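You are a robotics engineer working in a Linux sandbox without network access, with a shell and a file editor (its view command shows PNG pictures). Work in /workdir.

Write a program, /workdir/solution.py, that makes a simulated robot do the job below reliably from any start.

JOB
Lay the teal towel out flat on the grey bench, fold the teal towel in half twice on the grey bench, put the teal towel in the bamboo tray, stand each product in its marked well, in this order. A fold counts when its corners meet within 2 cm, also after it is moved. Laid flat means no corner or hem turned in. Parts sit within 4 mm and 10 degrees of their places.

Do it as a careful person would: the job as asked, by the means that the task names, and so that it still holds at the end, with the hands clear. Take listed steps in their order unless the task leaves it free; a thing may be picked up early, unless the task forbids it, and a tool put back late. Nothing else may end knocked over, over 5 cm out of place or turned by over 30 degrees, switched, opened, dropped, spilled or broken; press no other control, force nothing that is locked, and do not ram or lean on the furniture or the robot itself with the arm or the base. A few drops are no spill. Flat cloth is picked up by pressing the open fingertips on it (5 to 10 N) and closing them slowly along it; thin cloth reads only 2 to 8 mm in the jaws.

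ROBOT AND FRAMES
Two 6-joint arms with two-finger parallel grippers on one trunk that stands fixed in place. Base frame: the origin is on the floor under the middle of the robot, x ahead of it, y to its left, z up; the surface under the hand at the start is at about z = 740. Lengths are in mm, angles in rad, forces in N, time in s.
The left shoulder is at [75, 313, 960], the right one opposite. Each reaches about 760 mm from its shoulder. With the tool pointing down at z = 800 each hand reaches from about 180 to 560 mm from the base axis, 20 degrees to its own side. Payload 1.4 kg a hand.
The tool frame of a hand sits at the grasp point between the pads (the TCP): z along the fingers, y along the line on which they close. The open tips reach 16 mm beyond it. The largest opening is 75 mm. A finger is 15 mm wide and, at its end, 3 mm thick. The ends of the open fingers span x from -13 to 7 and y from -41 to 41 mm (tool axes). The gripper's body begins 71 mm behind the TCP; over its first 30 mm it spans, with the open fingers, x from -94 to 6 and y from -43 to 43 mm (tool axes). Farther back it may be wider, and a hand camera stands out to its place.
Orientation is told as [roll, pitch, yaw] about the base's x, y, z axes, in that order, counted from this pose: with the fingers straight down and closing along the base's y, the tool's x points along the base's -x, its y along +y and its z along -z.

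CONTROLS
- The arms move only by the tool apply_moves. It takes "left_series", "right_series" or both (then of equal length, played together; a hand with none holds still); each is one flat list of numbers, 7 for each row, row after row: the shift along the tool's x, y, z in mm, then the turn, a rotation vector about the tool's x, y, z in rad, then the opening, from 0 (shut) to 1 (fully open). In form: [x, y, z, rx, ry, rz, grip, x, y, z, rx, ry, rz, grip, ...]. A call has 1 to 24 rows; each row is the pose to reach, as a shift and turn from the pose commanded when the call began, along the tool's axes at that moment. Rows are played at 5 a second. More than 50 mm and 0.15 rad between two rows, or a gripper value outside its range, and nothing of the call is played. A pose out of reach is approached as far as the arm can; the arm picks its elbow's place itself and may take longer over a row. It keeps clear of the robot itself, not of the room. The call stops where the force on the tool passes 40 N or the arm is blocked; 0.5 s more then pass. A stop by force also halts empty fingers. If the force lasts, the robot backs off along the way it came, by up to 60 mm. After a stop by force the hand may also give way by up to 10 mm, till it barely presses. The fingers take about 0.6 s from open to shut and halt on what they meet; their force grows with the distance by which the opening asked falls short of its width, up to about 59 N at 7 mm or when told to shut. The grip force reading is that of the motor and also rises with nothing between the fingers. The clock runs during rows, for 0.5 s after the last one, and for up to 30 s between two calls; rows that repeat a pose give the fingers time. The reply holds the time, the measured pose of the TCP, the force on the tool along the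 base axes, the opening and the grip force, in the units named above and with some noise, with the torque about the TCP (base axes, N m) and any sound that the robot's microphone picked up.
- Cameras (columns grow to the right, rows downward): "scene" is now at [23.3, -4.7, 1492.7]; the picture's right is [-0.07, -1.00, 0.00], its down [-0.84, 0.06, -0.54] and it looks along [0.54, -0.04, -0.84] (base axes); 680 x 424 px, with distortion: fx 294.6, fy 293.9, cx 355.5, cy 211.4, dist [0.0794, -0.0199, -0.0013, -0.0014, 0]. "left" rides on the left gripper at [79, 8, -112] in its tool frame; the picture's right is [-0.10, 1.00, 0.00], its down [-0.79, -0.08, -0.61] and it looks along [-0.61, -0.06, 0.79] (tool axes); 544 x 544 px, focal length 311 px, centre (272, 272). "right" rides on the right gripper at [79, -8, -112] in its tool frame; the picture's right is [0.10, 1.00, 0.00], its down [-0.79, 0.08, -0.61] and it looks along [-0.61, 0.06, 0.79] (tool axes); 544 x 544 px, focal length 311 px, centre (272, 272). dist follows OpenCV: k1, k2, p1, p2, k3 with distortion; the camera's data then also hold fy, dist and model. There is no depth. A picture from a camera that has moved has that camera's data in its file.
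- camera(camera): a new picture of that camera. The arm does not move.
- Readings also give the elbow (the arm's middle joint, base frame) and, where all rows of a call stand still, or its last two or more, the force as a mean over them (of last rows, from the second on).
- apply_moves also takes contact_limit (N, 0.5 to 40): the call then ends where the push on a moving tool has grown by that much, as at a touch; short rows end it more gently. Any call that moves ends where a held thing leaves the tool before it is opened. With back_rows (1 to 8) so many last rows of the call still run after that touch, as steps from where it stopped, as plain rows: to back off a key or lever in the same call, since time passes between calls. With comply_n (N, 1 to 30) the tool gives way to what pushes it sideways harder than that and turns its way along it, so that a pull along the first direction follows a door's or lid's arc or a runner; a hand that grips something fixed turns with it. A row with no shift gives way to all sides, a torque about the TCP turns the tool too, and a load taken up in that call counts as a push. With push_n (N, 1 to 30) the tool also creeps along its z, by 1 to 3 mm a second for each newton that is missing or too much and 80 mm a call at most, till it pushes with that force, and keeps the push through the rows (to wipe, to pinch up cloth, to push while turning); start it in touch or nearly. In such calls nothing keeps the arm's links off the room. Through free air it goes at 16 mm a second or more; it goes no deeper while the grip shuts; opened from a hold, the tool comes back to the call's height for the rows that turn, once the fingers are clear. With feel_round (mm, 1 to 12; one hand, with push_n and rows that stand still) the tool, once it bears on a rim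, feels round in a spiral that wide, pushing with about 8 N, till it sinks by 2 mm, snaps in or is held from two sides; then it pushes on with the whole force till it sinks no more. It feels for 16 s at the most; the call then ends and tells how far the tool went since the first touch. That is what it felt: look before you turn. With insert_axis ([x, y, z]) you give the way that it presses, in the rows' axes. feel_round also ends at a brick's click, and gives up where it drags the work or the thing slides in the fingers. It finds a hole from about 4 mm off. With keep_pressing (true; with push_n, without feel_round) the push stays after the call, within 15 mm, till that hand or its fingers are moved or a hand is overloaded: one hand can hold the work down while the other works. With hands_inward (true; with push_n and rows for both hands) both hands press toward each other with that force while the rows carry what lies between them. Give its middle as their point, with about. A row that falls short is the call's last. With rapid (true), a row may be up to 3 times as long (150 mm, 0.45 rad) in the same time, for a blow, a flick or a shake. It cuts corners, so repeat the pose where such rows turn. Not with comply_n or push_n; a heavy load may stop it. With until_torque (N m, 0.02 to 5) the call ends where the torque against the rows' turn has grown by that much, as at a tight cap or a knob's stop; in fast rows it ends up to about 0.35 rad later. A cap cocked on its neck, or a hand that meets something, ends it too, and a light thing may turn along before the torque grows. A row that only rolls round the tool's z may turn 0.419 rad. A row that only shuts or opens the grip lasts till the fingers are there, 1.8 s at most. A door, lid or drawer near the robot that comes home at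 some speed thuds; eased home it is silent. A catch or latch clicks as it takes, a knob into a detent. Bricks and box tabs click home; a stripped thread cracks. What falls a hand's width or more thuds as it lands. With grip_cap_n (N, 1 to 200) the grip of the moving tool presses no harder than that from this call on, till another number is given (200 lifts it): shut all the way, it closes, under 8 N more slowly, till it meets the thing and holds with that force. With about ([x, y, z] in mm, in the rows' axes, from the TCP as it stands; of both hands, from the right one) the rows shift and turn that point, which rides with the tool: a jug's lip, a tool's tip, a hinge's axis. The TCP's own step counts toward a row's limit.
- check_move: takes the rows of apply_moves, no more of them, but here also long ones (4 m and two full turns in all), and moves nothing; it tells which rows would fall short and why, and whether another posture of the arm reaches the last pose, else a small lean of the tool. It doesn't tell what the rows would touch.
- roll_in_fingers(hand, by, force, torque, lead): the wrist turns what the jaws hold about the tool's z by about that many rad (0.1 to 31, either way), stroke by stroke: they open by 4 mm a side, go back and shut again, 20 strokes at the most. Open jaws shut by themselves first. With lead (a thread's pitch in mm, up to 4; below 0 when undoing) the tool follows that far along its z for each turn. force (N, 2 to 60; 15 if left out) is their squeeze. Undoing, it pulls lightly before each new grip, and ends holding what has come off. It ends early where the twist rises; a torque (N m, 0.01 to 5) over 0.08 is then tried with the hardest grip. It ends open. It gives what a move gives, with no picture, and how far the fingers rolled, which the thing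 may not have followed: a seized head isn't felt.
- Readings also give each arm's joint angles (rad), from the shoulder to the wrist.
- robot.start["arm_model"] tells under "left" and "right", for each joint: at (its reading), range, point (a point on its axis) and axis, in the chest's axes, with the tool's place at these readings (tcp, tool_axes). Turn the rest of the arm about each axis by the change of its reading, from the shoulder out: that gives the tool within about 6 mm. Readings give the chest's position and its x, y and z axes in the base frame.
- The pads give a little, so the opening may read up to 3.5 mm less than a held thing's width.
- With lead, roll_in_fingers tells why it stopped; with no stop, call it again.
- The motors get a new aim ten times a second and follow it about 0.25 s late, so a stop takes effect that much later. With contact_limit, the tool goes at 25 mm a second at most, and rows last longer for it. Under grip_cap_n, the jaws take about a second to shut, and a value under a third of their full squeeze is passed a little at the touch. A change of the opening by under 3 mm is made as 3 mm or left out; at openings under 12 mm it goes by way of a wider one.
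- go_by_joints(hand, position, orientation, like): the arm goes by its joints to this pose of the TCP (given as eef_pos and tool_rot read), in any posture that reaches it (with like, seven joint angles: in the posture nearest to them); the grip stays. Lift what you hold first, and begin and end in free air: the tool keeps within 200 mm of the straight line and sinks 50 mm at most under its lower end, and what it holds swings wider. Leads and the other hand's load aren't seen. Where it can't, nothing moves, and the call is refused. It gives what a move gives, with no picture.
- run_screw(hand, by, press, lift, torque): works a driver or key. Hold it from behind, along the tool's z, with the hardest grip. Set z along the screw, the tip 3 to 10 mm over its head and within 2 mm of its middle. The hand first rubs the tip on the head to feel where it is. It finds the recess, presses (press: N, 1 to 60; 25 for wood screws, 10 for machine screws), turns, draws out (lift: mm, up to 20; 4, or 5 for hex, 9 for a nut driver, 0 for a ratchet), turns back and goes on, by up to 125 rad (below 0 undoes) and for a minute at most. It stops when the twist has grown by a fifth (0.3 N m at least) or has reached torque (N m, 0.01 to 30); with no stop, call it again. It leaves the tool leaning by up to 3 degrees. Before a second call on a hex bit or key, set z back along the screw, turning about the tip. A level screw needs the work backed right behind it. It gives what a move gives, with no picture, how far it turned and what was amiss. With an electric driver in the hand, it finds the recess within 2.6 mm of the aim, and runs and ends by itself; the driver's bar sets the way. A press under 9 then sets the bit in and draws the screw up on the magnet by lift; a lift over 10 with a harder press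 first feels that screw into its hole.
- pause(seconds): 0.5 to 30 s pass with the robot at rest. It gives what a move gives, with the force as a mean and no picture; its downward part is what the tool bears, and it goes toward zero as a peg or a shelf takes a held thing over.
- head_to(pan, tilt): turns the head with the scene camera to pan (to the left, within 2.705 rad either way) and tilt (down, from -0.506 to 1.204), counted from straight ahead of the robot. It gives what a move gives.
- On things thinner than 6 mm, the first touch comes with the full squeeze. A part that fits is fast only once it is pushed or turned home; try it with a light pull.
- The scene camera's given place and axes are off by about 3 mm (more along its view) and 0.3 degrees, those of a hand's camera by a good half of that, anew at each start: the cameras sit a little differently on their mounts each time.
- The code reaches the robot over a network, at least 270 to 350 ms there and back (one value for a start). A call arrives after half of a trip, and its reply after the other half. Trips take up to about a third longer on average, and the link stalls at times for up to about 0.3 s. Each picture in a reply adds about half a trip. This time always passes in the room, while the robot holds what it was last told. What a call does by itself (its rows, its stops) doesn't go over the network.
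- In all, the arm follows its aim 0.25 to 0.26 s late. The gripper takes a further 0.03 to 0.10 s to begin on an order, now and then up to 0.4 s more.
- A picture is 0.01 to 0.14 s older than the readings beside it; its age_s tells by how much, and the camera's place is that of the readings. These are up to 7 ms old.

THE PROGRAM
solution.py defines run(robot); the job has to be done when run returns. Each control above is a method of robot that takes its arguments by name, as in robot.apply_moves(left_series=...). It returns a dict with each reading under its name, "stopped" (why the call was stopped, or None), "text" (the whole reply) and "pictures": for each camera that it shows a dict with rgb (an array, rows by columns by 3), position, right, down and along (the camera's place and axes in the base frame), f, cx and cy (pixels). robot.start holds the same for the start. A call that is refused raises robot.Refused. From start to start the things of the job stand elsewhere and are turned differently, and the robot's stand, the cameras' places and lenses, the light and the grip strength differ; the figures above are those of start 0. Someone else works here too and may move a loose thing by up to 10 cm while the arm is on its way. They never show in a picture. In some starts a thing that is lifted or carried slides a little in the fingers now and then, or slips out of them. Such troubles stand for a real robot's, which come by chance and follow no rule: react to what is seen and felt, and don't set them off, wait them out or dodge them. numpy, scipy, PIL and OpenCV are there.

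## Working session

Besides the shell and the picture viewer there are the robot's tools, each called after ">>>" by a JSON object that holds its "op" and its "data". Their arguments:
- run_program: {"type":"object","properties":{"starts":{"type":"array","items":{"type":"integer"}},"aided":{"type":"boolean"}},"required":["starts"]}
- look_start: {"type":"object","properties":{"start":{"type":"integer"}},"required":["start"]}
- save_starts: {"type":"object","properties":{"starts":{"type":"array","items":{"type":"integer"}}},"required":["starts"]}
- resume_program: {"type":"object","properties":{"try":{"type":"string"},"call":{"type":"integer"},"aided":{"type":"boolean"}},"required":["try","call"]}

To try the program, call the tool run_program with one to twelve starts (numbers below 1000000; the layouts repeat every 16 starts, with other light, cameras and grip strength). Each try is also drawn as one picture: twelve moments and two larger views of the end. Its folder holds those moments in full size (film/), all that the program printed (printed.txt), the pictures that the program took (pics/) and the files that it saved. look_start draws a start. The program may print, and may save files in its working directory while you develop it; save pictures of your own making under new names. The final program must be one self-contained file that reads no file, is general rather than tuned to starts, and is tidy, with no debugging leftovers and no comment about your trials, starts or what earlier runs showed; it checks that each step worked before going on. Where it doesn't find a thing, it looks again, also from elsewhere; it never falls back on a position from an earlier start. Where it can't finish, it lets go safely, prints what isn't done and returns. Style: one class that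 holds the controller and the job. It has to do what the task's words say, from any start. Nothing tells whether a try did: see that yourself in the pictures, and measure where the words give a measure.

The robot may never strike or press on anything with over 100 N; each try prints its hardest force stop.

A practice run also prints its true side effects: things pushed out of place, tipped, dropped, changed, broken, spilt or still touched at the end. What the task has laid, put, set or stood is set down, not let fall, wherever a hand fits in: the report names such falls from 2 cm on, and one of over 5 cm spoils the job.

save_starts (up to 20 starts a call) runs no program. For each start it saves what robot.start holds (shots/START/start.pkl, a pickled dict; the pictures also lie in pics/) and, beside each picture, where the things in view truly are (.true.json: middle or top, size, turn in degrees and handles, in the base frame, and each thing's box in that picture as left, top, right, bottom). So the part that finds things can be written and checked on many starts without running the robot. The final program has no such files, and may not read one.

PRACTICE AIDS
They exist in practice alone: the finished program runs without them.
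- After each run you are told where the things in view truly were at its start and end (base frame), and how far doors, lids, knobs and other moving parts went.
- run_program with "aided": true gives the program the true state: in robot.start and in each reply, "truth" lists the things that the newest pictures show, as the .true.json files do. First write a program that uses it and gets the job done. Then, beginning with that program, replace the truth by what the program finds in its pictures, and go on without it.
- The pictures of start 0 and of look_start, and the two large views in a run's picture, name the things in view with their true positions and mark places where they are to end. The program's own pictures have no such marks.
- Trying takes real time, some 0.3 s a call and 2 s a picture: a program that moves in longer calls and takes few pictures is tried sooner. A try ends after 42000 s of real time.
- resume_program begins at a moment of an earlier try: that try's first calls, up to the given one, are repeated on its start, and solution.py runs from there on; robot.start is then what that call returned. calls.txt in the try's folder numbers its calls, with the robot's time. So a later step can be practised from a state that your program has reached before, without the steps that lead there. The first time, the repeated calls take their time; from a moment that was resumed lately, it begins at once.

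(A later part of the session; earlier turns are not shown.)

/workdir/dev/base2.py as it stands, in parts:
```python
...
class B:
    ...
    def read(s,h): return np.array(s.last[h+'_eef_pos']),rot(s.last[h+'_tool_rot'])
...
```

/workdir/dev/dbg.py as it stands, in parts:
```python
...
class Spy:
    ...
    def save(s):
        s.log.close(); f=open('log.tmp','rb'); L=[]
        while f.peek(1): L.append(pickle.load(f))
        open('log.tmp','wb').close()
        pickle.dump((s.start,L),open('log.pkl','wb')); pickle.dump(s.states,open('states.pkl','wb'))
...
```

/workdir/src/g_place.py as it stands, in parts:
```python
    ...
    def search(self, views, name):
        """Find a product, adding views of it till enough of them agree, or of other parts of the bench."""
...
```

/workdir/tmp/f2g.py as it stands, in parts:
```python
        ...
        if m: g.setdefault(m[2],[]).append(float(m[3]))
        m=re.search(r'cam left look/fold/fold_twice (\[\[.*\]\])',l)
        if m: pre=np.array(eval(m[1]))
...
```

>>> {"op": "run_program", "data": {"starts": [210,211,212,213,214,215,216,217,218,219,220,221], "aided": true}}

```text
start 210: the program ran to its end; ended at 754 s after 307 calls; force stops 0; side effects: none; picture: runs/086_start210/film.png
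truly, at the start (base frame, mm): teal towel middle [404.0, 1.0, 758.0], its own corners [[280.0, -23.0, 743.0], [403.0, -98.0, 743.0], [526.0, -28.0, 743.0], [370.0, 110.0, 743.0]], 35% lying open; grey bench top [600.0, -55.0, 740.0], turned -90.0 degrees; facial tray top [350.0, -352.0, 745.0], turned -75.0 degrees; facial caddy middle [654.0, 155.0, 750.0], turned 75.0 degrees; small cleanser bottle middle [466.0, 233.0, 792.0], turned -92.0 degrees; small toner bottle middle [464.0, 165.0, 788.0], turned -92.0 degrees; small serum bottle middle [467.0, 301.0, 781.0], turned -92.0 degrees; small mask jar middle [396.0, 167.0, 769.0], turned -92.0 degrees; small cream jar middle [399.0, 303.0, 768.0], turned -92.0 degrees; small eye gel vial middle [398.0, 235.0, 776.0], turned -92.0 degrees; goods board middle [432.0, 234.0, 744.0], turned -92.0 degrees; bamboo tray middle [350.0, -352.0, 751.0], turned -75.0 degrees
truly, at the end (base frame, mm): teal towel middle [366.0, -15.0, 746.0], its own corners [[525.0, -149.0, 748.0], [483.0, 148.0, 775.0], [331.0, 100.0, 748.0], [279.0, -190.0, 764.0]], 79% lying open; grey bench top [600.0, -55.0, 740.0], turned -90.0 degrees; facial tray top [350.0, -352.0, 745.0], turned -75.0 degrees; facial caddy middle [654.0, 155.0, 750.0], turned 75.0 degrees; small cleanser bottle middle [466.0, 233.0, 792.0], turned -92.0 degrees; small toner bottle middle [464.0, 165.0, 788.0], turned -92.0 degrees; small serum bottle middle [467.0, 301.0, 781.0], turned -92.0 degrees; small mask jar middle [396.0, 167.0, 769.0], turned -92.0 degrees; small cream jar middle [399.0, 303.0, 768.0], turned -92.0 degrees; small eye gel vial middle [398.0, 235.0, 776.0], turned -92.0 degrees; bamboo tray middle [350.0, -352.0, 751.0], turned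 -75.0 degrees; goods board middle [432.0, 234.0, 744.0], turned -92.0 degrees
 33 R23/5n1+L24/4 92  96 b0 95 D-174:5,3 98 f1 [[12,-7],[-16,4]] m20 m13|g4,6 [[10,-5],[-3,5],[-123,-34]] 137 m17 h31| [[11,-7],[3,4],[-127,-29]] 140 m14 h30|r38:5 l41:0 l46:5 AGAIN 382  93  97 f1 [[-13,17],[-17,2]] m20 m24|r41:17 r46:8 r39:4 l41:3 AGAIN 551  46 D-179:5,4 53 D-6:9,3 48 R32/4n1-L7/3 78 EXC RuntimeError('long')

start 211: the program ran to its end; ended at 790 s after 319 calls; force stops 0; side effects: none; picture: runs/086_start211/film.png
truly, at the start (base frame, mm): teal towel middle [404.0, 1.0, 758.0], its own corners [[280.0, -23.0, 743.0], [403.0, -98.0, 743.0], [526.0, -28.0, 743.0], [370.0, 110.0, 743.0]], 35% lying open; grey bench top [600.0, -55.0, 740.0], turned -90.0 degrees; facial tray top [434.0, -433.0, 745.0], turned -121.0 degrees; facial caddy middle [641.0, 126.0, 750.0], turned -130.0 degrees; small cleanser bottle middle [475.0, 276.0, 792.0], turned -84.0 degrees; small toner bottle middle [482.0, 208.0, 788.0], turned -84.0 degrees; small serum bottle middle [467.0, 343.0, 781.0], turned -84.0 degrees; small mask jar middle [415.0, 201.0, 769.0], turned -84.0 degrees; small cream jar middle [399.0, 336.0, 768.0], turned -84.0 degrees; small eye gel vial middle [407.0, 268.0, 776.0], turned -84.0 degrees; goods board middle [441.0, 272.0, 744.0], turned -84.0 degrees
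truly, at the end (base frame, mm): teal towel middle [356.0, -64.0, 747.0], its own corners [[547.0, 54.0, 743.0], [271.0, 38.0, 743.0], [219.0, -248.0, 755.0], [285.0, 47.0, 749.0]], 52% lying open; grey bench top [600.0, -55.0, 740.0], turned -90.0 degrees; facial tray top [434.0, -433.0, 745.0], turned -121.0 degrees; facial caddy middle [641.0, 126.0, 750.0], turned -130.0 degrees; small cleanser bottle middle [475.0, 276.0, 792.0], turned -84.0 degrees; small toner bottle middle [482.0, 208.0, 788.0], turned -84.0 degrees; small serum bottle middle [467.0, 343.0, 781.0], turned -84.0 degrees; small mask jar middle [415.0, 201.0, 769.0], turned -84.0 degrees; small cream jar middle [399.0, 336.0, 768.0], turned -84.0 degrees; small eye gel vial middle [407.0, 268.0, 776.0], turned -84.0 degrees; bamboo tray middle [434.0, -433.0, 751.0], turned -121.0 degrees; goods board middle [441.0, 272.0, 744.0], turned -84.0 degrees
 33 R18/4n1+L26/5 80  93 D-176:4,4s 98  100 f1 [[10,-3],[-9,8]] m15 m14|g7,12 [[10,-2],[18,7],[6,-3]] 19 m14 h19| [[9,-4],[18,6],[4,6]] 19 m13 h24|r38:8 r31:0 r36:6 r29:0 r34:5 l41:4 AGAIN 432  97  99 f1 [[9,-8],[-13,4]] m16 m15|g4,8 [[10,-6],[6,9],[0,5]] 16 m9 h11|TRAY[6,-5] [[7,-5],[6,13],[-16,15]] 30 m20 h-12|r38:5 R10/5n1+R21/5n1+R10/5n1..+L14/75+L6/5AGAIN 788  50 EXC RuntimeError('long')

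start 212: the program ran to its end; ended at 323 s after 135 calls; force stops 0; side effects: none; picture: runs/086_start212/film.png
truly, at the start (base frame, mm): teal towel middle [404.0, 1.0, 758.0], its own corners [[280.0, -23.0, 743.0], [403.0, -98.0, 743.0], [526.0, -28.0, 743.0], [370.0, 110.0, 743.0]], 35% lying open; grey bench top [600.0, -55.0, 740.0], turned -90.0 degrees; facial tray top [365.0, -434.0, 745.0], turned -77.0 degrees; facial caddy middle [647.0, 181.0, 750.0], turned 169.0 degrees; small cleanser bottle middle [468.0, 219.0, 792.0], turned -97.0 degrees; small toner bottle middle [460.0, 152.0, 788.0], turned -97.0 degrees; small serum bottle middle [477.0, 287.0, 781.0], turned -97.0 degrees; small mask jar middle [392.0, 160.0, 769.0], turned -97.0 degrees; small cream jar middle [409.0, 295.0, 768.0], turned -97.0 degrees; small eye gel vial middle [401.0, 228.0, 776.0], turned -97.0 degrees; goods board middle [435.0, 224.0, 744.0], turned -97.0 degrees; bamboo tray middle [365.0, -434.0, 751.0], turned -77.0 degrees
truly, at the end (base frame, mm): teal towel middle [365.0, -440.0, 758.0], its own corners [[411.0, -355.0, 748.0], [408.0, -346.0, 754.0], [410.0, -335.0, 761.0], [420.0, -348.0, 768.0]], 28% lying open; grey bench top [600.0, -55.0, 740.0], turned -90.0 degrees; facial tray top [365.0, -434.0, 745.0], turned -77.0 degrees; facial caddy middle [647.0, 181.0, 750.0], turned 169.0 degrees; small cleanser bottle middle [468.0, 219.0, 792.0], turned -97.0 degrees; small toner bottle middle [460.0, 152.0, 788.0], turned -97.0 degrees; small serum bottle middle [477.0, 287.0, 781.0], turned -97.0 degrees; small mask jar middle [392.0, 160.0, 769.0], turned -97.0 degrees; small cream jar middle [409.0, 295.0, 768.0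], turned -97.0 degrees; small eye gel vial middle [401.0, 228.0, 776.0], turned -97.0 degrees; bamboo tray middle [365.0, -434.0, 751.0], turned -77.0 degrees; goods board middle [435.0, 224.0, 744.0], turned -97.0 degrees
 33 R18/3n1+L20/4 94  99 f1 [[8,-3],[-7,-3]] m18 m11|g7,8 [[7,-1],[11,5],[-2,8]] 13 m14 h17| [[6,-2],[12,5],[-2,13]] 17 m19 h7|TRAY[-3,-11] [[9,0],[19,6],[3,11]] 20 m17 h13|True 321

start 213: the program ran to its end; ended at 806 s after 334 calls; force stops 0; side effects: none; picture: runs/086_start213/film.png
truly, at the start (base frame, mm): teal towel middle [404.0, 1.0, 758.0], its own corners [[280.0, -23.0, 743.0], [403.0, -98.0, 743.0], [526.0, -28.0, 743.0], [370.0, 110.0, 743.0]], 35% lying open; grey bench top [600.0, -55.0, 740.0], turned -90.0 degrees; facial tray top [400.0, -438.0, 745.0], turned -100.0 degrees; facial caddy middle [677.0, 196.0, 750.0], turned 147.0 degrees; small cleanser bottle middle [485.0, 214.0, 792.0], turned -98.0 degrees; small toner bottle middle [476.0, 147.0, 788.0], turned -98.0 degrees; small serum bottle middle [495.0, 282.0, 781.0], turned -98.0 degrees; small mask jar middle [408.0, 157.0, 769.0], turned -98.0 degrees; small cream jar middle [427.0, 291.0, 768.0], turned -98.0 degrees; small eye gel vial middle [418.0, 224.0, 776.0], turned -98.0 degrees; goods board middle [452.0, 219.0, 744.0], turned -98.0 degrees
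truly, at the end (base frame, mm): teal towel middle [336.0, -83.0, 751.0], its own corners [[504.0, -67.0, 743.0], [307.0, -104.0, 758.0], [242.0, -22.0, 743.0], [250.0, 71.0, 746.0]], 51% lying open; grey bench top [600.0, -55.0, 740.0], turned -90.0 degrees; facial tray top [400.0, -438.0, 745.0], turned -100.0 degrees; facial caddy middle [677.0, 196.0, 750.0], turned 147.0 degrees; small cleanser bottle middle [486.0, 215.0, 792.0], turned -97.0 degrees; small toner bottle middle [478.0, 147.0, 788.0], turned -97.0 degrees; small serum bottle middle [495.0, 282.0, 781.0], turned -97.0 degrees; small mask jar middle [410.0, 156.0, 769.0], turned -98.0 degrees; small cream jar middle [428.0, 290.0, 768.0], turned -98.0 degrees; small eye gel vial middle [419.0, 224.0, 776.0], turned -98.0 degrees; bamboo tray middle [400.0, -438.0, 751.0], turned -100.0 degrees; goods board middle [452.0, 219.0, 744.0], turned -98.0 degrees
 33 R22/4n1+L19/3 88  99 f1 [[9,5],[9,-22]] m27 m5|g4,5 [[8,6],[-23,-19],[9,15]] 46 m37 h-32| [[9,5],[0,-12],[10,16]] 30 m24 h-11|r38:3 l41:4 AGAIN 316  92  96 b0 100  100 f1 [[6,-21],[-17,2]] m20 m22|r41:5 l41:2 l46:4 AGAIN 502  87  96 f1 [[5,-12],[-11,3]] m13 m15|g6,13 [[5,-11],[-5,3],[-15,3]] 24 m24 h-1| [[5,-12],[-2,6],[-12,8]] 26 m25 h-18|r38:2 r43:9 r36:10 r29:2 r34:5 l41:4 AGAIN 804  49 EXC RuntimeError('long')

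start 214: the program ran to its end; ended at 719 s after 312 calls; force stops 0; side effects: none; picture: runs/086_start214/film.png
truly, at the start (base frame, mm): teal towel middle [404.0, 1.0, 758.0], its own corners [[280.0, -23.0, 743.0], [403.0, -98.0, 743.0], [526.0, -28.0, 743.0], [370.0, 110.0, 743.0]], 35% lying open; grey bench top [600.0, -55.0, 740.0], turned -90.0 degrees; facial tray top [407.0, -379.0, 745.0], turned -73.0 degrees; facial caddy middle [656.0, 152.0, 750.0], turned 155.0 degrees; small cleanser bottle middle [472.0, 240.0, 792.0], turned -99.0 degrees; small toner bottle middle [461.0, 173.0, 788.0], turned -99.0 degrees; small serum bottle middle [482.0, 307.0, 781.0], turned -99.0 degrees; small mask jar middle [394.0, 183.0, 769.0], turned -99.0 degrees; small cream jar middle [415.0, 318.0, 768.0], turned -99.0 degrees; small eye gel vial middle [404.0, 251.0, 776.0], turned -99.0 degrees; goods board middle [438.0, 245.0, 744.0], turned -99.0 degrees; bamboo tray middle [407.0, -379.0, 751.0], turned -73.0 degrees
truly, at the end (base frame, mm): teal towel middle [412.0, -106.0, 744.0], its own corners [[591.0, 14.0, 743.0], [516.0, -253.0, 752.0], [238.0, -240.0, 743.0], [282.0, 75.0, 745.0]], 96% lying open; grey bench top [600.0, -55.0, 740.0], turned -90.0 degrees; facial tray top [406.0, -386.0, 745.0], turned -74.0 degrees; facial caddy middle [659.0, 153.0, 750.0], turned 155.0 degrees; small cleanser bottle middle [472.0, 240.0, 792.0], turned -99.0 degrees; small toner bottle middle [461.0, 173.0, 788.0], turned -99.0 degrees; small serum bottle middle [482.0, 307.0, 781.0], turned -99.0 degrees; small mask jar middle [394.0, 183.0, 769.0], turned -99.0 degrees; small cream jar middle [415.0, 318.0, 768.0],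 turned -99.0 degrees; small eye gel vial middle [404.0, 251.0, 776.0], turned -99.0 degrees; bamboo tray middle [406.0, -386.0, 751.0], turned -74.0 degrees; goods board middle [438.0, 245.0, 744.0], turned -99.0 degrees
 34 R23/2n1+L20/4 85  93 D3:4,5 97 f1 [[-2,-46],[-23,-1]] m25 m33|r41:4 l41:5 AGAIN 323  84  94 b0 99  98 R28/5n1+L26/5 89  95 b0 96  97 D178:5,6 95  98 b1 94 EXC RuntimeError('long')

start 215: the program ran to its end; ended at 711 s after 293 calls; force stops 0; side effects: none; picture: runs/086_start215/film.png
truly, at the start (base frame, mm): teal towel middle [404.0, 1.0, 758.0], its own corners [[280.0, -23.0, 743.0], [403.0, -98.0, 743.0], [526.0, -28.0, 743.0], [370.0, 110.0, 743.0]], 35% lying open; grey bench top [600.0, -55.0, 740.0], turned -90.0 degrees; facial tray top [343.0, -437.0, 745.0], turned -107.0 degrees; facial caddy middle [676.0, 226.0, 750.0], turned -130.0 degrees; small cleanser bottle middle [478.0, 211.0, 792.0], turned -97.0 degrees; small toner bottle middle [470.0, 144.0, 788.0], turned -97.0 degrees; small serum bottle middle [494.0, 354.0, 773.0], turned -131.0 degrees; small mask jar middle [402.0, 152.0, 769.0], turned -97.0 degrees; small cream jar middle [418.0, 287.0, 768.0], turned -97.0 degrees; small eye gel vial middle [410.0, 219.0, 776.0], turned -97.0 degrees; goods board middle [444.0, 215.0, 744.0], turned -97.0 degrees
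truly, at the end (base frame, mm): teal towel middle [383.0, -52.0, 743.0], its own corners [[221.0, 105.0, 743.0], [537.0, 103.0, 749.0], [534.0, -210.0, 747.0], [221.0, -206.0, 743.0]], 100% lying open; grey bench top [600.0, -55.0, 740.0], turned -90.0 degrees; facial tray top [343.0, -437.0, 745.0], turned -107.0 degrees; facial caddy middle [676.0, 226.0, 750.0], turned -130.0 degrees; small cleanser bottle middle [479.0, 213.0, 792.0], turned -96.0 degrees; small toner bottle middle [472.0, 146.0, 788.0], turned -96.0 degrees; small serum bottle middle [494.0, 354.0, 773.0], turned -131.0 degrees; small mask jar middle [405.0, 152.0, 769.0], turned -96.0 degrees; small cream jar middle [418.0, 288.0, 768.0], turned -96.0 degrees; small eye gel vial middle [411.0, 220.0, 776.0], turned -96.0 degrees; bamboo tray middle [343.0, -437.0, 751.0], turned -107.0 degrees; goods board middle [445.0, 217.0, 744.0], turned -95.0 degrees
 33 R19/5n1+L15/4 88  96 f1 [[12,-58],[-26,-3]] m24 m32|r41:6 r34:0 r39:2 r44:4 l41:4 AGAIN 264  78 D-177:6,4 97  99 f1 [[9,1],[-15,-2]] m19 m5|g5,8 [[9,2],[4,-4],[-18,1]] 27 m26 h14| [[8,0],[12,-2],[-11,9]] 26 m26 h5|r38:5 l41:5 AGAIN 527  62 D-156:4,6 64 D0:5,5 68 D-84:5,5 98  99 EXC RuntimeError('long')

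start 216: the program ran to its end; ended at 917 s after 385 calls; force stops 0; side effects: none; picture: runs/086_start216/film.png
truly, at the start (base frame, mm): teal towel middle [404.0, 1.0, 758.0], its own corners [[280.0, -23.0, 743.0], [403.0, -98.0, 743.0], [526.0, -28.0, 743.0], [370.0, 110.0, 743.0]], 35% lying open; grey bench top [600.0, -55.0, 740.0], turned -90.0 degrees; facial tray top [355.0, -404.0, 745.0], turned -66.0 degrees; facial caddy middle [671.0, 267.0, 750.0], turned -168.0 degrees; small cleanser bottle middle [465.0, 250.0, 792.0], turned -95.0 degrees; small toner bottle middle [459.0, 182.0, 788.0], turned -95.0 degrees; small serum bottle middle [471.0, 318.0, 781.0], turned -95.0 degrees; small mask jar middle [391.0, 188.0, 769.0], turned -95.0 degrees; small cream jar middle [403.0, 324.0, 768.0], turned -95.0 degrees; small eye gel vial middle [397.0, 256.0, 776.0], turned -95.0 degrees; goods board middle [431.0, 253.0, 744.0], turned -95.0 degrees; bamboo tray middle [355.0, -404.0, 751.0], turned -66.0 degrees
truly, at the end (base frame, mm): teal towel middle [398.0, 69.0, 754.0], its own corners [[455.0, 83.0, 743.0], [241.0, 110.0, 747.0], [257.0, 109.0, 743.0], [537.0, 142.0, 743.0]], 34% lying open; grey bench top [600.0, -55.0, 740.0], turned -90.0 degrees; facial tray top [355.0, -404.0, 745.0], turned -66.0 degrees; facial caddy middle [671.0, 267.0, 750.0], turned -168.0 degrees; small cleanser bottle middle [465.0, 250.0, 792.0], turned -95.0 degrees; small toner bottle middle [459.0, 182.0, 788.0], turned -95.0 degrees; small serum bottle middle [471.0, 318.0, 781.0], turned -95.0 degrees; small mask jar middle [391.0, 188.0, 769.0], turned -95.0 degrees; small cream jar middle [403.0, 324.0, 768.0],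 turned -95.0 degrees; small eye gel vial middle [397.0, 256.0, 776.0], turned -95.0 degrees; bamboo tray middle [355.0, -404.0, 751.0], turned -66.0 degrees; goods board middle [431.0, 253.0, 744.0], turned -95.0 degrees
 33 R20/5n1+L20/4 83  91 R29/75 90  91 D-178:7,5s 96 f1 [[10,-2],[-11,-4]] m16 m5|g7,9 [[10,-2],[13,4],[2,3]] 13 m14 h22| [[11,-3],[15,2],[3,1]] 15 m14 h17|TRAY[-3,0] [[13,0],[19,3],[-4,-2]] 24 m25 h4|r38:4 R10/4n1-L25/4AGAIN 519  74 D0:7,4 73 D-157:5,6s 96  100 f1 [[9,-4],[-16,12]] m22 m13|g6,6 [[10,-1],[18,2],[0,-5]] 19 m20 h18| [[10,-1],[18,3],[3,-1]] 18 m17 h22|r38:3 l41:0 l46:8 l39:5 AGAIN 915  32 EXC RuntimeError('long')

start 217: the program ran to its end; ended at 705 s after 260 calls; force stops 0; side effects: none; picture: runs/086_start217/film.png
truly, at the start (base frame, mm): teal towel middle [404.0, -49.0, 758.0], its own corners [[280.0, -73.0, 743.0], [403.0, -148.0, 743.0], [526.0, -78.0, 743.0], [370.0, 60.0, 743.0]], 35% lying open; grey bench top [600.0, -105.0, 740.0], turned -90.0 degrees; facial tray top [383.0, -418.0, 745.0], turned -87.0 degrees; facial caddy middle [637.0, 104.0, 750.0], turned -6.0 degrees; small cleanser bottle middle [482.0, 204.0, 792.0], turned -89.0 degrees; small toner bottle middle [483.0, 136.0, 788.0], turned -89.0 degrees; small serum bottle middle [480.0, 272.0, 781.0], turned -89.0 degrees; small mask jar middle [415.0, 135.0, 769.0], turned -89.0 degrees; small cream jar middle [412.0, 271.0, 768.0], turned -89.0 degrees; small eye gel vial middle [414.0, 203.0, 776.0], turned -89.0 degrees; goods board middle [448.0, 204.0, 744.0], turned -89.0 degrees; bamboo tray middle [383.0, -418.0, 751.0], turned -87.0 degrees
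truly, at the end (base frame, mm): teal towel middle [405.0, -102.0, 746.0], its own corners [[271.0, -262.0, 743.0], [253.0, 39.0, 745.0], [563.0, 44.0, 745.0], [502.0, -252.0, 743.0]], 82% lying open; grey bench top [600.0, -105.0, 740.0], turned -90.0 degrees; facial tray top [383.0, -418.0, 745.0], turned -87.0 degrees; facial caddy middle [637.0, 104.0, 750.0], turned -6.0 degrees; small cleanser bottle middle [482.0, 204.0, 792.0], turned -89.0 degrees; small toner bottle middle [483.0, 136.0, 788.0], turned -89.0 degrees; small serum bottle middle [480.0, 272.0, 781.0], turned -89.0 degrees; small mask jar middle [415.0, 135.0, 769.0], turned -89.0 degrees; small cream jar middle [412.0, 271.0, 768.0], turned -89.0 degrees; small eye gel vial middle [414.0, 203.0, 776.0], turned -89.0 degrees; bamboo tray middle [383.0, -418.0, 751.0], turned -87.0 degrees; goods board middle [448.0, 204.0, 744.0], turned -89.0 degrees
 33 R19/4n1+L26/4 87  96 f1 [[7,-16],[-22,6]] m24 m24|r41:4 l41:4 AGAIN 228  82  90 D-177:5,4s 97  99 f1 [[18,-26],[-26,0]] m28 m30|r41:7 r34:4 l41:0 l46:0 l51:4 AGAIN 471  40 D5:4,4 44 R27/4n1....+L18/4 57 D-83:4,4s 82 EXC RuntimeError('long')

start 218: the program ran to its end; ended at 710 s after 273 calls; force stops 0; side effects: none; picture: runs/086_start218/film.png
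truly, at the start (base frame, mm): teal towel middle [404.0, 1.0, 758.0], its own corners [[280.0, -23.0, 743.0], [403.0, -98.0, 743.0], [526.0, -28.0, 743.0], [370.0, 110.0, 743.0]], 35% lying open; grey bench top [600.0, -55.0, 740.0], turned -90.0 degrees; facial tray top [419.0, -454.0, 745.0], turned -70.0 degrees; facial caddy middle [663.0, 121.0, 750.0], turned -77.0 degrees; small cleanser bottle middle [473.0, 244.0, 792.0], turned -85.0 degrees; small toner bottle middle [478.0, 176.0, 788.0], turned -85.0 degrees; small serum bottle middle [452.0, 385.0, 752.0], turned -176.0 degrees; small mask jar middle [410.0, 171.0, 769.0], turned -85.0 degrees; small cream jar middle [399.0, 306.0, 768.0], turned -85.0 degrees; small eye gel vial middle [405.0, 238.0, 776.0], turned -85.0 degrees; goods board middle [439.0, 241.0, 744.0], turned -85.0 degrees; bamboo tray middle [419.0, -454.0, 751.0], turned -70.0 degrees
truly, at the end (base frame, mm): teal towel middle [412.0, -59.0, 743.0], its own corners [[269.0, 108.0, 746.0], [578.0, 88.0, 743.0], [554.0, -230.0, 743.0], [244.0, -202.0, 743.0]], 100% lying open; grey bench top [600.0, -55.0, 740.0], turned -90.0 degrees; facial tray top [419.0, -454.0, 745.0], turned -70.0 degrees; facial caddy middle [663.0, 121.0, 750.0], turned -77.0 degrees; small cleanser bottle middle [473.0, 244.0, 792.0], turned -85.0 degrees; small toner bottle middle [478.0, 176.0, 788.0], turned -85.0 degrees; small serum bottle middle [452.0, 385.0, 752.0], turned -176.0 degrees; small mask jar middle [410.0, 171.0, 769.0], turned -85.0 degrees; small cream jar middle [399.0, 306.0, 768.0], turned -85.0 degrees; small eye gel vial middle [405.0, 238.0, 776.0], turned -85.0 degrees; bamboo tray middle [419.0, -454.0, 751.0], turned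 -70.0 degrees; goods board middle [439.0, 241.0, 744.0], turned -85.0 degrees
 33 R21/4n1+L21/4 80  93 D-174:4,4s 96  99 f1 [[9,1],[-17,17]] m22 m5|g7,6 [[9,3],[11,6],[3,-7]] 15 m14 h17| [[9,2],[18,10],[19,6]] 20 m6 h17|TRAY[11,4] [[10,4],[28,18],[25,13]] 33 m7 h46|r38:0 r43:4 R10/4n1-R10/4n1..-R4/4n1+L6/4AGAIN 517  59 D11:2,3 88  92 D-172:6,4 94  98 b2 94 D11:4,4 98 EXC RuntimeError('long')

start 219: the program ran to its end; ended at 760 s after 272 calls; force stops 0; side effects: none; picture: runs/086_start219/film.png
truly, at the start (base frame, mm): teal towel middle [404.0, 1.0, 758.0], its own corners [[280.0, -23.0, 743.0], [403.0, -98.0, 743.0], [526.0, -28.0, 743.0], [370.0, 110.0, 743.0]], 35% lying open; grey bench top [600.0, -55.0, 740.0], turned -90.0 degrees; facial tray top [324.0, -349.0, 745.0], turned -85.0 degrees; facial caddy middle [637.0, 150.0, 750.0], turned 8.0 degrees; small cleanser bottle middle [469.0, 241.0, 792.0], turned -84.0 degrees; small toner bottle middle [476.0, 174.0, 788.0], turned -84.0 degrees; small serum bottle middle [453.0, 383.0, 752.0], turned -172.0 degrees; small mask jar middle [408.0, 167.0, 769.0], turned -84.0 degrees; small cream jar middle [394.0, 302.0, 768.0], turned -84.0 degrees; small eye gel vial middle [401.0, 235.0, 776.0], turned -84.0 degrees; bamboo tray middle [324.0, -349.0, 751.0], turned -85.0 degrees; goods board middle [435.0, 238.0, 744.0], turned -84.0 degrees
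truly, at the end (base frame, mm): teal towel middle [339.0, -78.0, 752.0], its own corners [[295.0, -200.0, 743.0], [317.0, -165.0, 742.0], [339.0, 96.0, 743.0], [456.0, 24.0, 743.0]], 40% lying open; grey bench top [600.0, -55.0, 740.0], turned -90.0 degrees; facial tray top [327.0, -355.0, 745.0], turned -85.0 degrees; facial caddy middle [637.0, 150.0, 750.0], turned 8.0 degrees; small cleanser bottle middle [469.0, 241.0, 792.0], turned -84.0 degrees; small toner bottle middle [476.0, 174.0, 788.0], turned -84.0 degrees; small serum bottle middle [453.0, 383.0, 752.0], turned -172.0 degrees; small mask jar middle [408.0, 167.0, 769.0], turned -84.0 degrees; small cream jar middle [394.0, 302.0, 768.0], turned -84.0 degrees; small eye gel vial middle [401.0, 235.0, 776.0], turned -84.0 degrees; bamboo tray middle [327.0, -355.0, 751.0], turned -85.0 degrees; goods board middle [435.0, 238.0, 744.0], turned -84.0 degrees
 33 R21/4n1+L24/2...-L32/3 50 R31/4 63 R11/75 63 R0/3n0. 29 R12/4n1+L13/75+L12/7 49 R11/5n1+L12/4 62 R11/4n1. 33 R29/4 30 R11/2n1-L9/4 38 EXC RuntimeError('long')

start 220: the program ran to its end; ended at 322 s after 139 calls; force stops 0; side effects: none; picture: runs/086_start220/film.png
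truly, at the start (base frame, mm): teal towel middle [404.0, -49.0, 758.0], its own corners [[280.0, -73.0, 743.0], [403.0, -148.0, 743.0], [526.0, -78.0, 743.0], [370.0, 60.0, 743.0]], 35% lying open; grey bench top [600.0, -105.0, 740.0], turned -90.0 degrees; facial tray top [448.0, -420.0, 745.0], turned -120.0 degrees; facial caddy middle [647.0, 178.0, 750.0], turned 140.0 degrees; small cleanser bottle middle [469.0, 192.0, 792.0], turned -101.0 degrees; small toner bottle middle [456.0, 125.0, 788.0], turned -101.0 degrees; small serum bottle middle [482.0, 258.0, 781.0], turned -101.0 degrees; small mask jar middle [390.0, 137.0, 769.0], turned -101.0 degrees; small cream jar middle [415.0, 271.0, 768.0], turned -101.0 degrees; small eye gel vial middle [402.0, 204.0, 776.0], turned -101.0 degrees; goods board middle [436.0, 198.0, 744.0], turned -101.0 degrees; bamboo tray middle [448.0, -420.0, 751.0], turned -120.0 degrees
truly, at the end (base frame, mm): teal towel middle [451.0, -427.0, 758.0], its own corners [[538.0, -399.0, 748.0], [539.0, -388.0, 752.0], [555.0, -374.0, 750.0], [553.0, -390.0, 761.0]], 28% lying open; grey bench top [600.0, -105.0, 740.0], turned -90.0 degrees; facial tray top [448.0, -420.0, 745.0], turned -120.0 degrees; facial caddy middle [647.0, 178.0, 750.0], turned 140.0 degrees; small cleanser bottle middle [469.0, 192.0, 792.0], turned -101.0 degrees; small toner bottle middle [456.0, 125.0, 788.0], turned -101.0 degrees; small serum bottle middle [482.0, 258.0, 781.0], turned -101.0 degrees; small mask jar middle [390.0, 137.0, 769.0], turned -101.0 degrees; small cream jar middle [415.0, 271.0, 768.0], turned -101.0 degrees; small eye gel vial middle [402.0, 204.0, 776.0], turned -101.0 degrees; bamboo tray middle [448.0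, -420.0, 751.0], turned -120.0 degrees; goods board middle [436.0, 198.0, 744.0], turned -101.0 degrees
 33 R19/4n1+L17/4 90  98 f1 [[7,-5],[-12,2]] m16 m15|g6,7 [[9,-4],[18,1],[4,-2]] 18 m14 h23| [[8,-5],[23,0],[14,6]] 23 m12 h18|TRAY[6,-7] [[11,-2],[29,10],[13,12]] 30 m13 h14|True 321

start 221: the program ran to its end; ended at 761 s after 290 calls; force stops 0; side effects: none; picture: runs/086_start221/film.png
truly, at the start (base frame, mm): teal towel middle [404.0, 101.0, 758.0], its own corners [[280.0, 77.0, 743.0], [403.0, 2.0, 743.0], [526.0, 72.0, 743.0], [370.0, 210.0, 743.0]], 35% lying open; grey bench top [600.0, 45.0, 740.0], turned -90.0 degrees; facial tray top [360.0, -261.0, 745.0], turned -110.0 degrees; facial caddy middle [668.0, 263.0, 750.0], turned 71.0 degrees; small cleanser bottle middle [466.0, 339.0, 792.0], turned -94.0 degrees; small toner bottle middle [461.0, 271.0, 788.0], turned -94.0 degrees; small serum bottle middle [471.0, 407.0, 781.0], turned -94.0 degrees; small mask jar middle [393.0, 276.0, 769.0], turned -94.0 degrees; small cream jar middle [373.0, 459.0, 764.0], turned 179.0 degrees; small eye gel vial middle [398.0, 344.0, 776.0], turned -94.0 degrees; bamboo tray middle [360.0, -261.0, 751.0], turned -110.0 degrees; goods board middle [432.0, 341.0, 744.0], turned -94.0 degrees
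truly, at the end (base frame, mm): teal towel middle [280.0, 44.0, 756.0], its own corners [[250.0, 152.0, 743.0], [277.0, -58.0, 747.0], [374.0, -75.0, 743.0], [290.0, 201.0, 743.0]], 33% lying open; grey bench top [600.0, 45.0, 740.0], turned -90.0 degrees; facial tray top [359.0, -262.0, 745.0], turned -109.0 degrees; facial caddy middle [668.0, 263.0, 750.0], turned 71.0 degrees; small cleanser bottle middle [466.0, 339.0, 792.0], turned -94.0 degrees; small toner bottle middle [461.0, 271.0, 788.0], turned -94.0 degrees; small serum bottle middle [471.0, 407.0, 781.0], turned -94.0 degrees; small mask jar middle [393.0, 276.0, 769.0], turned -94.0 degrees; small cream jar middle [373.0, 459.0, 764.0], turned 179.0 degrees; small eye gel vial middle [398.0, 344.0, 776.0], turned -94.0 degrees; goods board middle [432.0, 341.0, 744.0], turned -94.0 degrees; bamboo tray middle [359.0, -262.0, 751.0], turned -109.0 degrees
 34 R17/5n1+L17/4 95  99 f1 [[4,-61],[-15,-57]] m33r41:4 l41:7 l34:4 AGAIN 276  85  87 D177:5,4 98  100 f1 [[4,-6],[-16,9]] m18 m10|g6,6 [[5,-5],[12,1],[-1,0]] 13 m15 h18| [[5,-5],[13,2],[0,2]] 13 m13 h21|r38:5 l41:3 AGAIN 593  59 R30/75 59 R12/75 59 R0/4n1. 39 R32/75 39 R7/6n0.+L10/7 31 EXC RuntimeError('long')
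```

```bash
cd /workdir; for s in 214 215 217 221 213 210 212 220; do echo == $s; grep -E "cam right look/take_edge/fold|pinch/take_edge/fold r|carry/drape/fold r|cam right look/fold/|overlook/fold_twice" runs/086_start$s/out.txt | sed -E 's/err .* F/F/; s/look\///; s/\/fold_twice//' | cut -c1-150 | head -10 | awk 'NR!=3 && NR!=4 && NR!=6'; done
```

```text
== 214
93 cam right take_edge/fold [[248, -207, 751], [554, -207, 743], [561, 109, 745], [255, 97, 743]] 752.0 0.98
97 218.0 pinch/take_edge/fold r tips [ 532.2 -183.5  745.6] F [1.7, 0.1, 3.9] gap 0.0
106 cam right take_edge/fold [[249, -205, 747], [559, -204, 743], [540, 100, 778], [269, 109, 743]] 794.0 0.96
111 245.7 carry/drape/fold r tips [ 386.  -183.8  829. ] F [7.0, -0.2, -1.9] gap 3.6
112 247.1 carry/drape/fold r tips [ 367.5 -183.8  817.1] F [2.2, -0.3, -0.9] gap 3.6
114 cam right fold [[278, -197, 747], [369, -212, 814], [390, 89, 813], [312, 113, 743]] 830.0 0.54
115 250.2 carry/drape/fold r tips [ 330.4 -180.4  786.9] F [1.7, 0.1, -1.0] gap 3.6
== 215
44 cam right take_edge/fold [[228, -207, 747], [537, -179, 743], [517, 133, 745], [214, 96, 744]] 761.0 0.98
48 117.9 pinch/take_edge/fold r tips [ 514.6 -165.6  743. ] F [2.8, 1.2, 3.5] gap 3.9
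53 cam right fold [[294, -209, 748], [377, -208, 815], [370, 85, 833], [280, 102, 744]] 837.0 0.49
56 cam right fold [[294, -209, 748], [347, -214, 782], [330, 84, 801], [280, 102, 744]] 804.0 0.49
57 132.9 carry/drape/fold r tips [ 325.8 -197.4  753.4] F [0.4, 0.2, -0.7] gap 3.9
59 cam right fold [[294, -209, 748], [326, -215, 753], [308, 76, 771], [275, 100, 745]] 773.0 0.47
63 cam scene overlook [[294, -209, 748], [353, -212, 756], [280, 77, 796], [273, 102, 745]] 796.0 0.47
== 217
44 cam right take_edge/fold [[235, -273, 749], [544, -231, 743], [514, 80, 743], [205, 30, 746]] 754.0 0.98
48 127.8 pinch/take_edge/fold r tips [ 516.5 -217.4  744. ] F [2.7, 0.7, 3.9] gap 5.4
53 cam right fold [[305, -273, 749], [391, -267, 819], [363, 34, 811], [284, 44, 746]] 832.0 0.52
56 cam right fold [[305, -273, 749], [365, -274, 789], [345, 30, 782], [284, 44, 746]] 801.0 0.52
57 143.4 carry/drape/fold r tips [ 334.4 -258.2  757.1] F [-0.1, 0.3, 1.9] gap 5.4
59 cam right fold [[302, -273, 749], [340, -278, 760], [322, 23, 753], [286, 45, 746]] 769.0 0.51
63 cam scene overlook [[300, -272, 748], [317, -278, 768], [281, 23, 753], [285, 45, 746]] 768.0 0.53
== 221
44 cam right take_edge/fold [[227, -81, 747], [539, -70, 743], [543, 241, 743], [228, 229, 744]] 752.0 1.0
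48 148.2 pinch/take_edge/fold r tips [524.  -46.8 748.7] F [4.0, 1.1, 3.9] gap 4.2
59 cam right fold [[290, -76, 747], [371, -84, 811], [379, 217, 808], [309, 238, 744]] 823.0 0.5
62 cam right fold [[290, -76, 747], [349, -80, 782], [366, 222, 779], [309, 238, 744]] 791.0 0.5
63 174.6 carry/drape/fold r tips [324.6 -59.8 760.5] F [1.3, 0.8, 1.0] gap 4.0
65 cam right fold [[289, -75, 747], [330, -80, 756], [350, 220, 756], [309, 238, 744]] 776.0 0.5
69 cam scene overlook [[286, -76, 747], [347, -84, 768], [366, 221, 776], [310, 240, 744]] 779.0 0.5
== 213
44 cam right take_edge/fold [[238, -210, 747], [549, -182, 743], [526, 130, 748], [215, 96, 747]] 756.0 1.0
48 120.8 pinch/take_edge/fold r tips [ 521.4 -162.8  740.8] F [4.3, 1.5, 2.6] gap 5.0
53 cam right fold [[312, -211, 747], [388, -210, 816], [368, 93, 827], [298, 100, 747]] 834.0 0.48
56 cam right fold [[312, -211, 747], [372, -215, 787], [352, 90, 797], [298, 100, 747]] 803.0 0.48
57 136.3 carry/drape/fold r tips [ 340.7 -197.   755.8] F [-0.4, 1.8, 4.2] gap 4.9
59 cam right fold [[312, -211, 748], [349, -218, 757], [331, 85, 770], [298, 100, 748]] 775.0 0.48
63 cam scene overlook [[312, -211, 743], [308, -220, 758], [278, 92, 746], [299, 102, 748]] 762.0 0.52
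== 210
64 cam right take_edge/fold [[254, -204, 748], [562, -191, 743], [561, 113, 743], [249, 112, 744]] 752.0 1.0
68 172.1 pinch/take_edge/fold r tips [ 533.3 -166.   746.7] F [-4.9, -1.5, 4.8] gap 4.2
73 cam right fold [[302, -198, 748], [377, -193, 815], [380, 112, 812], [301, 115, 744]] 834.0 0.52
76 cam right fold [[302, -198, 748], [355, -205, 782], [360, 102, 783], [301, 115, 744]] 800.0 0.52
77 187.0 carry/drape/fold r tips [ 326.2 -178.8  754.5] F [1.0, -0.6, 1.1] gap 3.8
79 cam right fold [[297, -197, 748], [335, -207, 752], [340, 100, 757], [307, 117, 744]] 778.0 0.52
83 cam scene overlook [[293, -197, 747], [300, -209, 759], [301, 102, 754], [305, 118, 744]] 761.0 0.53
== 212
46 cam right take_edge/fold [[227, -207, 748], [540, -197, 743], [538, 116, 743], [225, 101, 746]] 749.0 1.0
50 126.4 pinch/take_edge/fold r tips [ 515.6 -179.9  741.8] F [-2.1, -1.3, 3.5] gap 3.7
55 cam right fold [[290, -212, 749], [371, -212, 815], [378, 98, 814], [300, 102, 747]] 832.0 0.52
58 cam right fold [[289, -212, 749], [343, -219, 786], [355, 95, 784], [300, 102, 747]] 802.0 0.52
59 141.7 carry/drape/fold r tips [ 318.9 -203.9  753.8] F [0.6, 1.0, 0.7] gap 3.7
61 cam right fold [[280, -212, 749], [322, -221, 757], [334, 90, 756], [305, 102, 748]] 771.0 0.51
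65 cam scene overlook [[280, -211, 750], [282, -219, 758], [304, 95, 751], [301, 102, 747]] 758.0 0.52
== 220
44 cam right take_edge/fold [[228, -224, 749], [541, -220, 743], [541, 91, 743], [226, 85, 744]] 752.0 0.98
48 116.7 pinch/take_edge/fold r tips [ 512.3 -205.   743.2] F [2.5, 1.2, 5.2] gap 5.1
53 cam right fold [[294, -236, 749], [377, -232, 816], [375, 77, 810], [296, 78, 744]] 832.0 0.51
56 cam right fold [[294, -236, 749], [351, -242, 789], [354, 66, 780], [296, 78, 744]] 804.0 0.52
57 131.7 carry/drape/fold r tips [ 324.  -224.9  756.1] F [-0.1, -2.8, 5.2] gap 5.1
59 cam right fold [[290, -235, 749], [328, -244, 762], [335, 64, 752], [299, 79, 745]] 779.0 0.52
63 cam scene overlook [[290, -235, 749], [295, -242, 757], [293, 67, 752], [295, 79, 744]] 758.0 0.53
```

```bash
cd /workdir; cat > tmp/f1b.py <<'EOF'
import glob,re,sys,numpy as np
np.set_printoptions(suppress=True,linewidth=200,precision=1)
R=[]
def arr(s): return np.array(s.replace(',',' ').split(),float)
for d in sorted(glob.glob('runs/0[5-9]*')):
    try: L=open(d+'/out.txt').read().split('\n')
    except: continue
    if int(d[5:8])<int(sys.argv[1]): continue
    H={}; c0=None; pre=None
    for l in L:
        m=re.search(r'cam (left|right) look/take_edge/fold (\[\[.*\]\]) \S+ (\S+)',l)
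        if m:
            if pre is not None: H={}; pre=None
            H.setdefault(m[1][0],{'n':0}); H[m[1][0]]['n']+=1; H[m[1][0]]['c']=np.array(eval(m[2]),float)+0.5; one=float(m[3])>0.8
        m=re.search(r'(press/pinch/take_edge|pinch/take_edge/fold|carry/drape/fold| fold/fold_twice/\w+) (.) tips \[(.*?)\] err \[(.*?)\].*gap ([\d.]+)',l)
        if m and m[2] in H: H[m[2]][m[1].strip()[:5]]=(arr(m[3]),arr(m[4]),float(m[5]))
        m=re.search(r'cam right look/fold/fold_twice (\[\[.*\]\])',l)
        if m: pre=np.array(eval(m[1]),float)
        m=re.search(r'overlook/fold_twice (\[\[.*\]\])',l)
        if m and pre is not None and one and len(H)==2:
            c=np.array(eval(m[1]),float)
            for h,x in H.items():
                c0=x['c']; t=x['press'][0]; k=np.linalg.norm(c0-t,axis=1).argmin(); k2=min((k+1)%4,(k-1)%4,key=lambda i:c0[i,0]); u=c0[k]-c0[k2]; u[2]=0; u/=np.linalg.norm(u); w=np.array([-u[1],u[0],0])*(1 if h=='l' else -1)
                R.append([int(d[5:8]),int(d.split('start')[1]),h=='l',x['n'],(c0[k]-t)@u+21+3*(x['n']-1),(c0[k]-t)@w,x['pinch'][0][2],x['pinch'][2],x['carry'][2],x['carry'][0][2]-x['pinch'][0][2],x['carry'][1][2],(pre[k]-x['carry'][0])@u,pre[k,2]-740,(pre[k]-pre[k2])@u,(c[k]-c[k2])@u,c[k,2]-740,(c[k]-c[k2])@w])
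            H={}
R=np.array(R); np.save('tmp/f1b.npy',R); print('run st L n bite side zp gap0 gap1 dz yield | rel z pre | post z lat',len(R))
for r in R[np.argsort(-R[:,14])][:22]: print('%d %d %d %d  %d %d %d %.1f %.1f %d %d | %d %d %d | %d %d %d'%tuple(r))
for h in (0,1):
    G=R[(R[:,2]==h)&(R[:,14]<14)]; print(h,len(G),G.mean(0)[3:],'\n     ',G.std(0)[3:])
EOF
python3 tmp/f1b.py 61
```

```text
run st L n bite side zp gap0 gap1 dz yield | rel z pre | post z lat 234
82 188 0 1  41 17 739 1.2 0.8 17 1 | 152 9 172 | 172 9 -30
67 97 1 1  44 21 744 4.0 3.9 14 2 | 5 16 47 | 80 16 -16
71 170 1 1  46 17 743 3.9 3.9 15 2 | 8 14 50 | 79 16 -2
86 221 0 1  33 17 748 4.2 4.0 11 4 | 4 16 40 | 60 28 10
86 215 0 1  36 16 743 3.9 3.9 10 -2 | -1 13 31 | 58 16 8
86 221 1 2  54 13 740 3.8 3.6 15 0 | 6 16 40 | 55 36 -20
82 192 0 1  32 13 745 5.0 5.0 10 0 | 0 14 38 | 55 18 11
82 192 1 1  39 19 744 5.0 5.0 19 6 | 1 20 40 | 54 27 -16
71 167 0 1  40 13 743 5.0 4.8 11 0 | 0 15 33 | 54 21 9
71 167 1 1  38 26 751 4.4 4.2 10 5 | -14 27 32 | 52 37 -21
71 170 0 1  41 15 740 3.9 3.9 17 1 | 4 15 29 | 50 18 8
67 97 0 1  39 15 742 4.7 4.7 15 1 | 3 17 24 | 46 18 8
86 214 0 3  50 22 747 3.7 3.6 11 3 | 10 12 40 | 45 8 0
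82 188 1 1  35 25 748 4.0 2.5 5 -2 | -9 28 48 | 39 10 -28
67 96 1 1  36 11 749 4.9 3.6 5 0 | -2 12 39 | 37 11 -7
85 198 0 1  43 21 744 8.6 0.0 45 2 | 35 71 95 | 33 17 0
85 198 0 1  40 20 744 4.7 2.9 13 1 | 8 15 46 | 28 27 8
86 217 0 1  41 17 743 5.4 4.2 13 1 | 0 25 33 | 26 15 16
86 213 0 1  40 17 745 3.9 3.7 13 2 | 2 21 33 | 20 9 6
68 118 0 3  47 19 748 4.3 4.2 10 2 | 13 16 36 | 20 24 11
82 194 1 1  46 20 743 4.8 2.0 14 1 | 6 20 32 | 18 11 -8
70 155 0 1  32 14 742 3.5 3.2 17 3 | -2 27 31 | 17 22 13
0 99 [  1.   37.5  16.9 742.9   4.5   4.3  13.1   0.1   2.3  18.9  34.4  -0.1  18.9   6.4] 
      [0.2 4.1 3.6 2.5 0.6 0.6 2.9 2.  5.5 3.8 6.1 6.1 4.3 3.9]
1 109 [  1.   42.5  20.3 744.9   4.4   4.2  12.2   0.8   2.1  18.2  30.7  -6.   14.  -12.9] 
      [0.1 4.1 4.2 3.1 0.6 0.6 4.1 2.2 6.5 8.4 9.4 6.7 5.7 5.7]
```

```bash
cd /workdir; A=0 S=2.8 W=10 python3 tmp/fl.py overlook/lay_flat 086_210:30 086_214:30 086_217:30 086_219:30 086_221:230 086_215:190
```

```text
Traceback (most recent call last):
  File "/workdir/tmp/fl.py", line 24, in <module>
    for j,v in scenes(run,sys.argv[1]):
               ~~~~~~^^^^^^^^^^^^^^^^^
  File "/workdir/tmp/fl.py", line 5, in scenes
    if ':' in run: run,lo,hi=run.split(':'); lo,hi=int(lo),int(hi)
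                   ^^^^^^^^^
ValueError: not enough values to unpack (expected 3, got 2)
```

View /workdir/tmp/a.png

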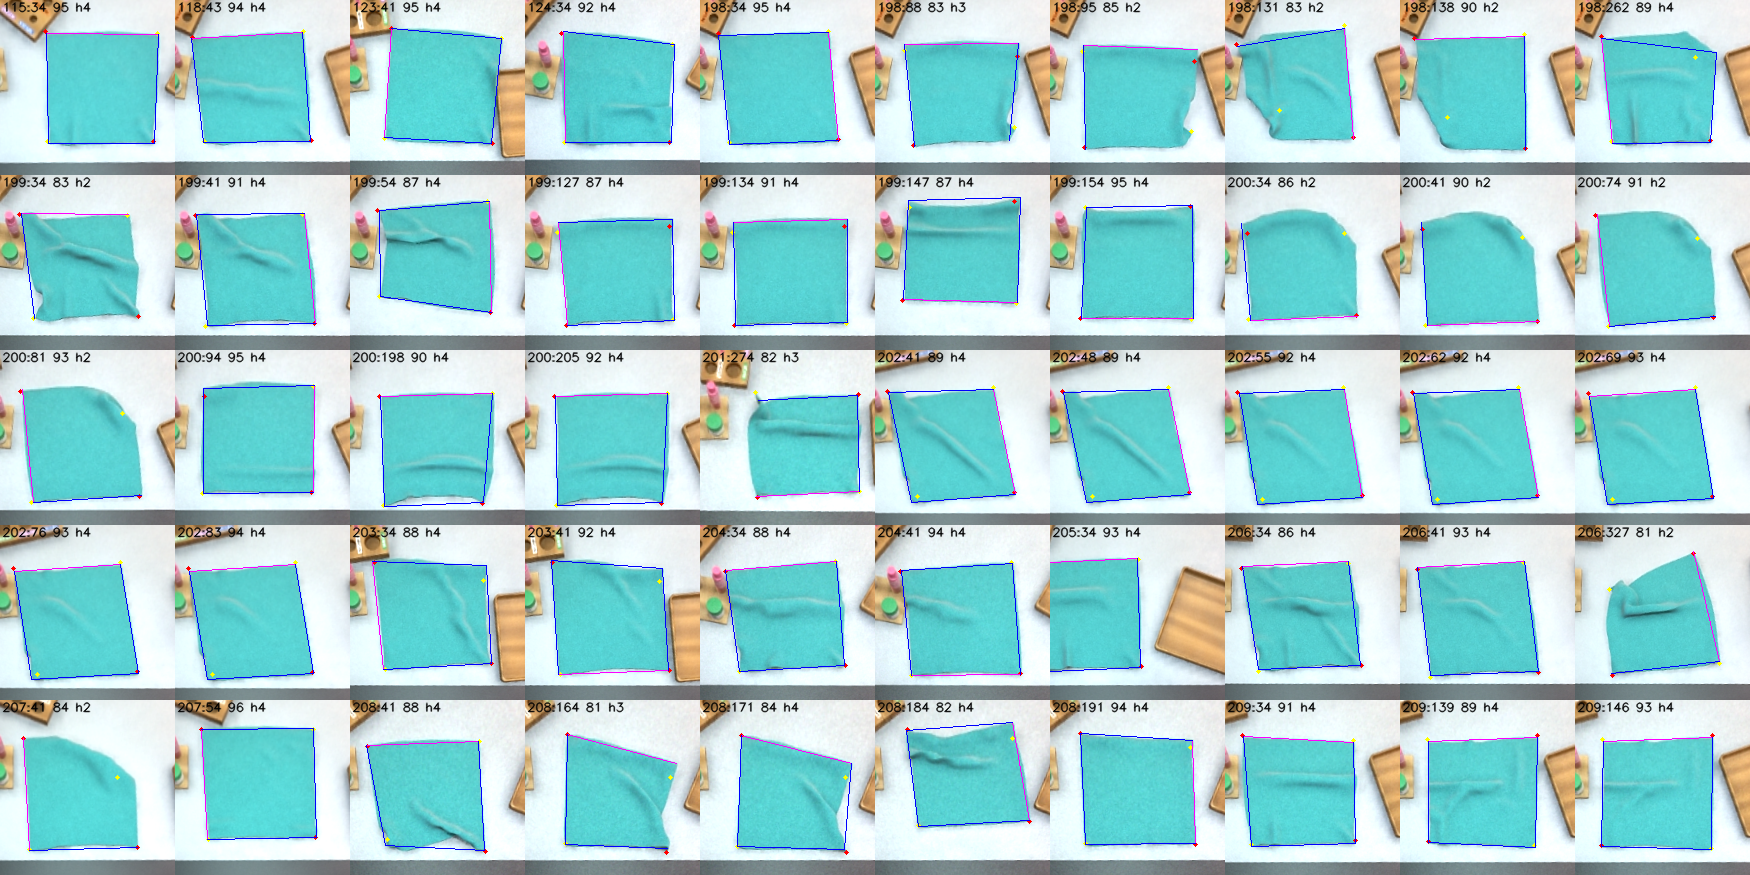

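```bash
cd /workdir; sed -i "s/run,lo,hi=run.split(':');/run,lo,hi=(run.split(':')+[9999])[:3];/" tmp/fl.py; A=0 S=2.8 W=10 python3 tmp/fl.py overlook/lay_flat 086_210:30 086_214:30 086_217:30 086_219:30 086_221:230 086_215:190
```

```text
54
```

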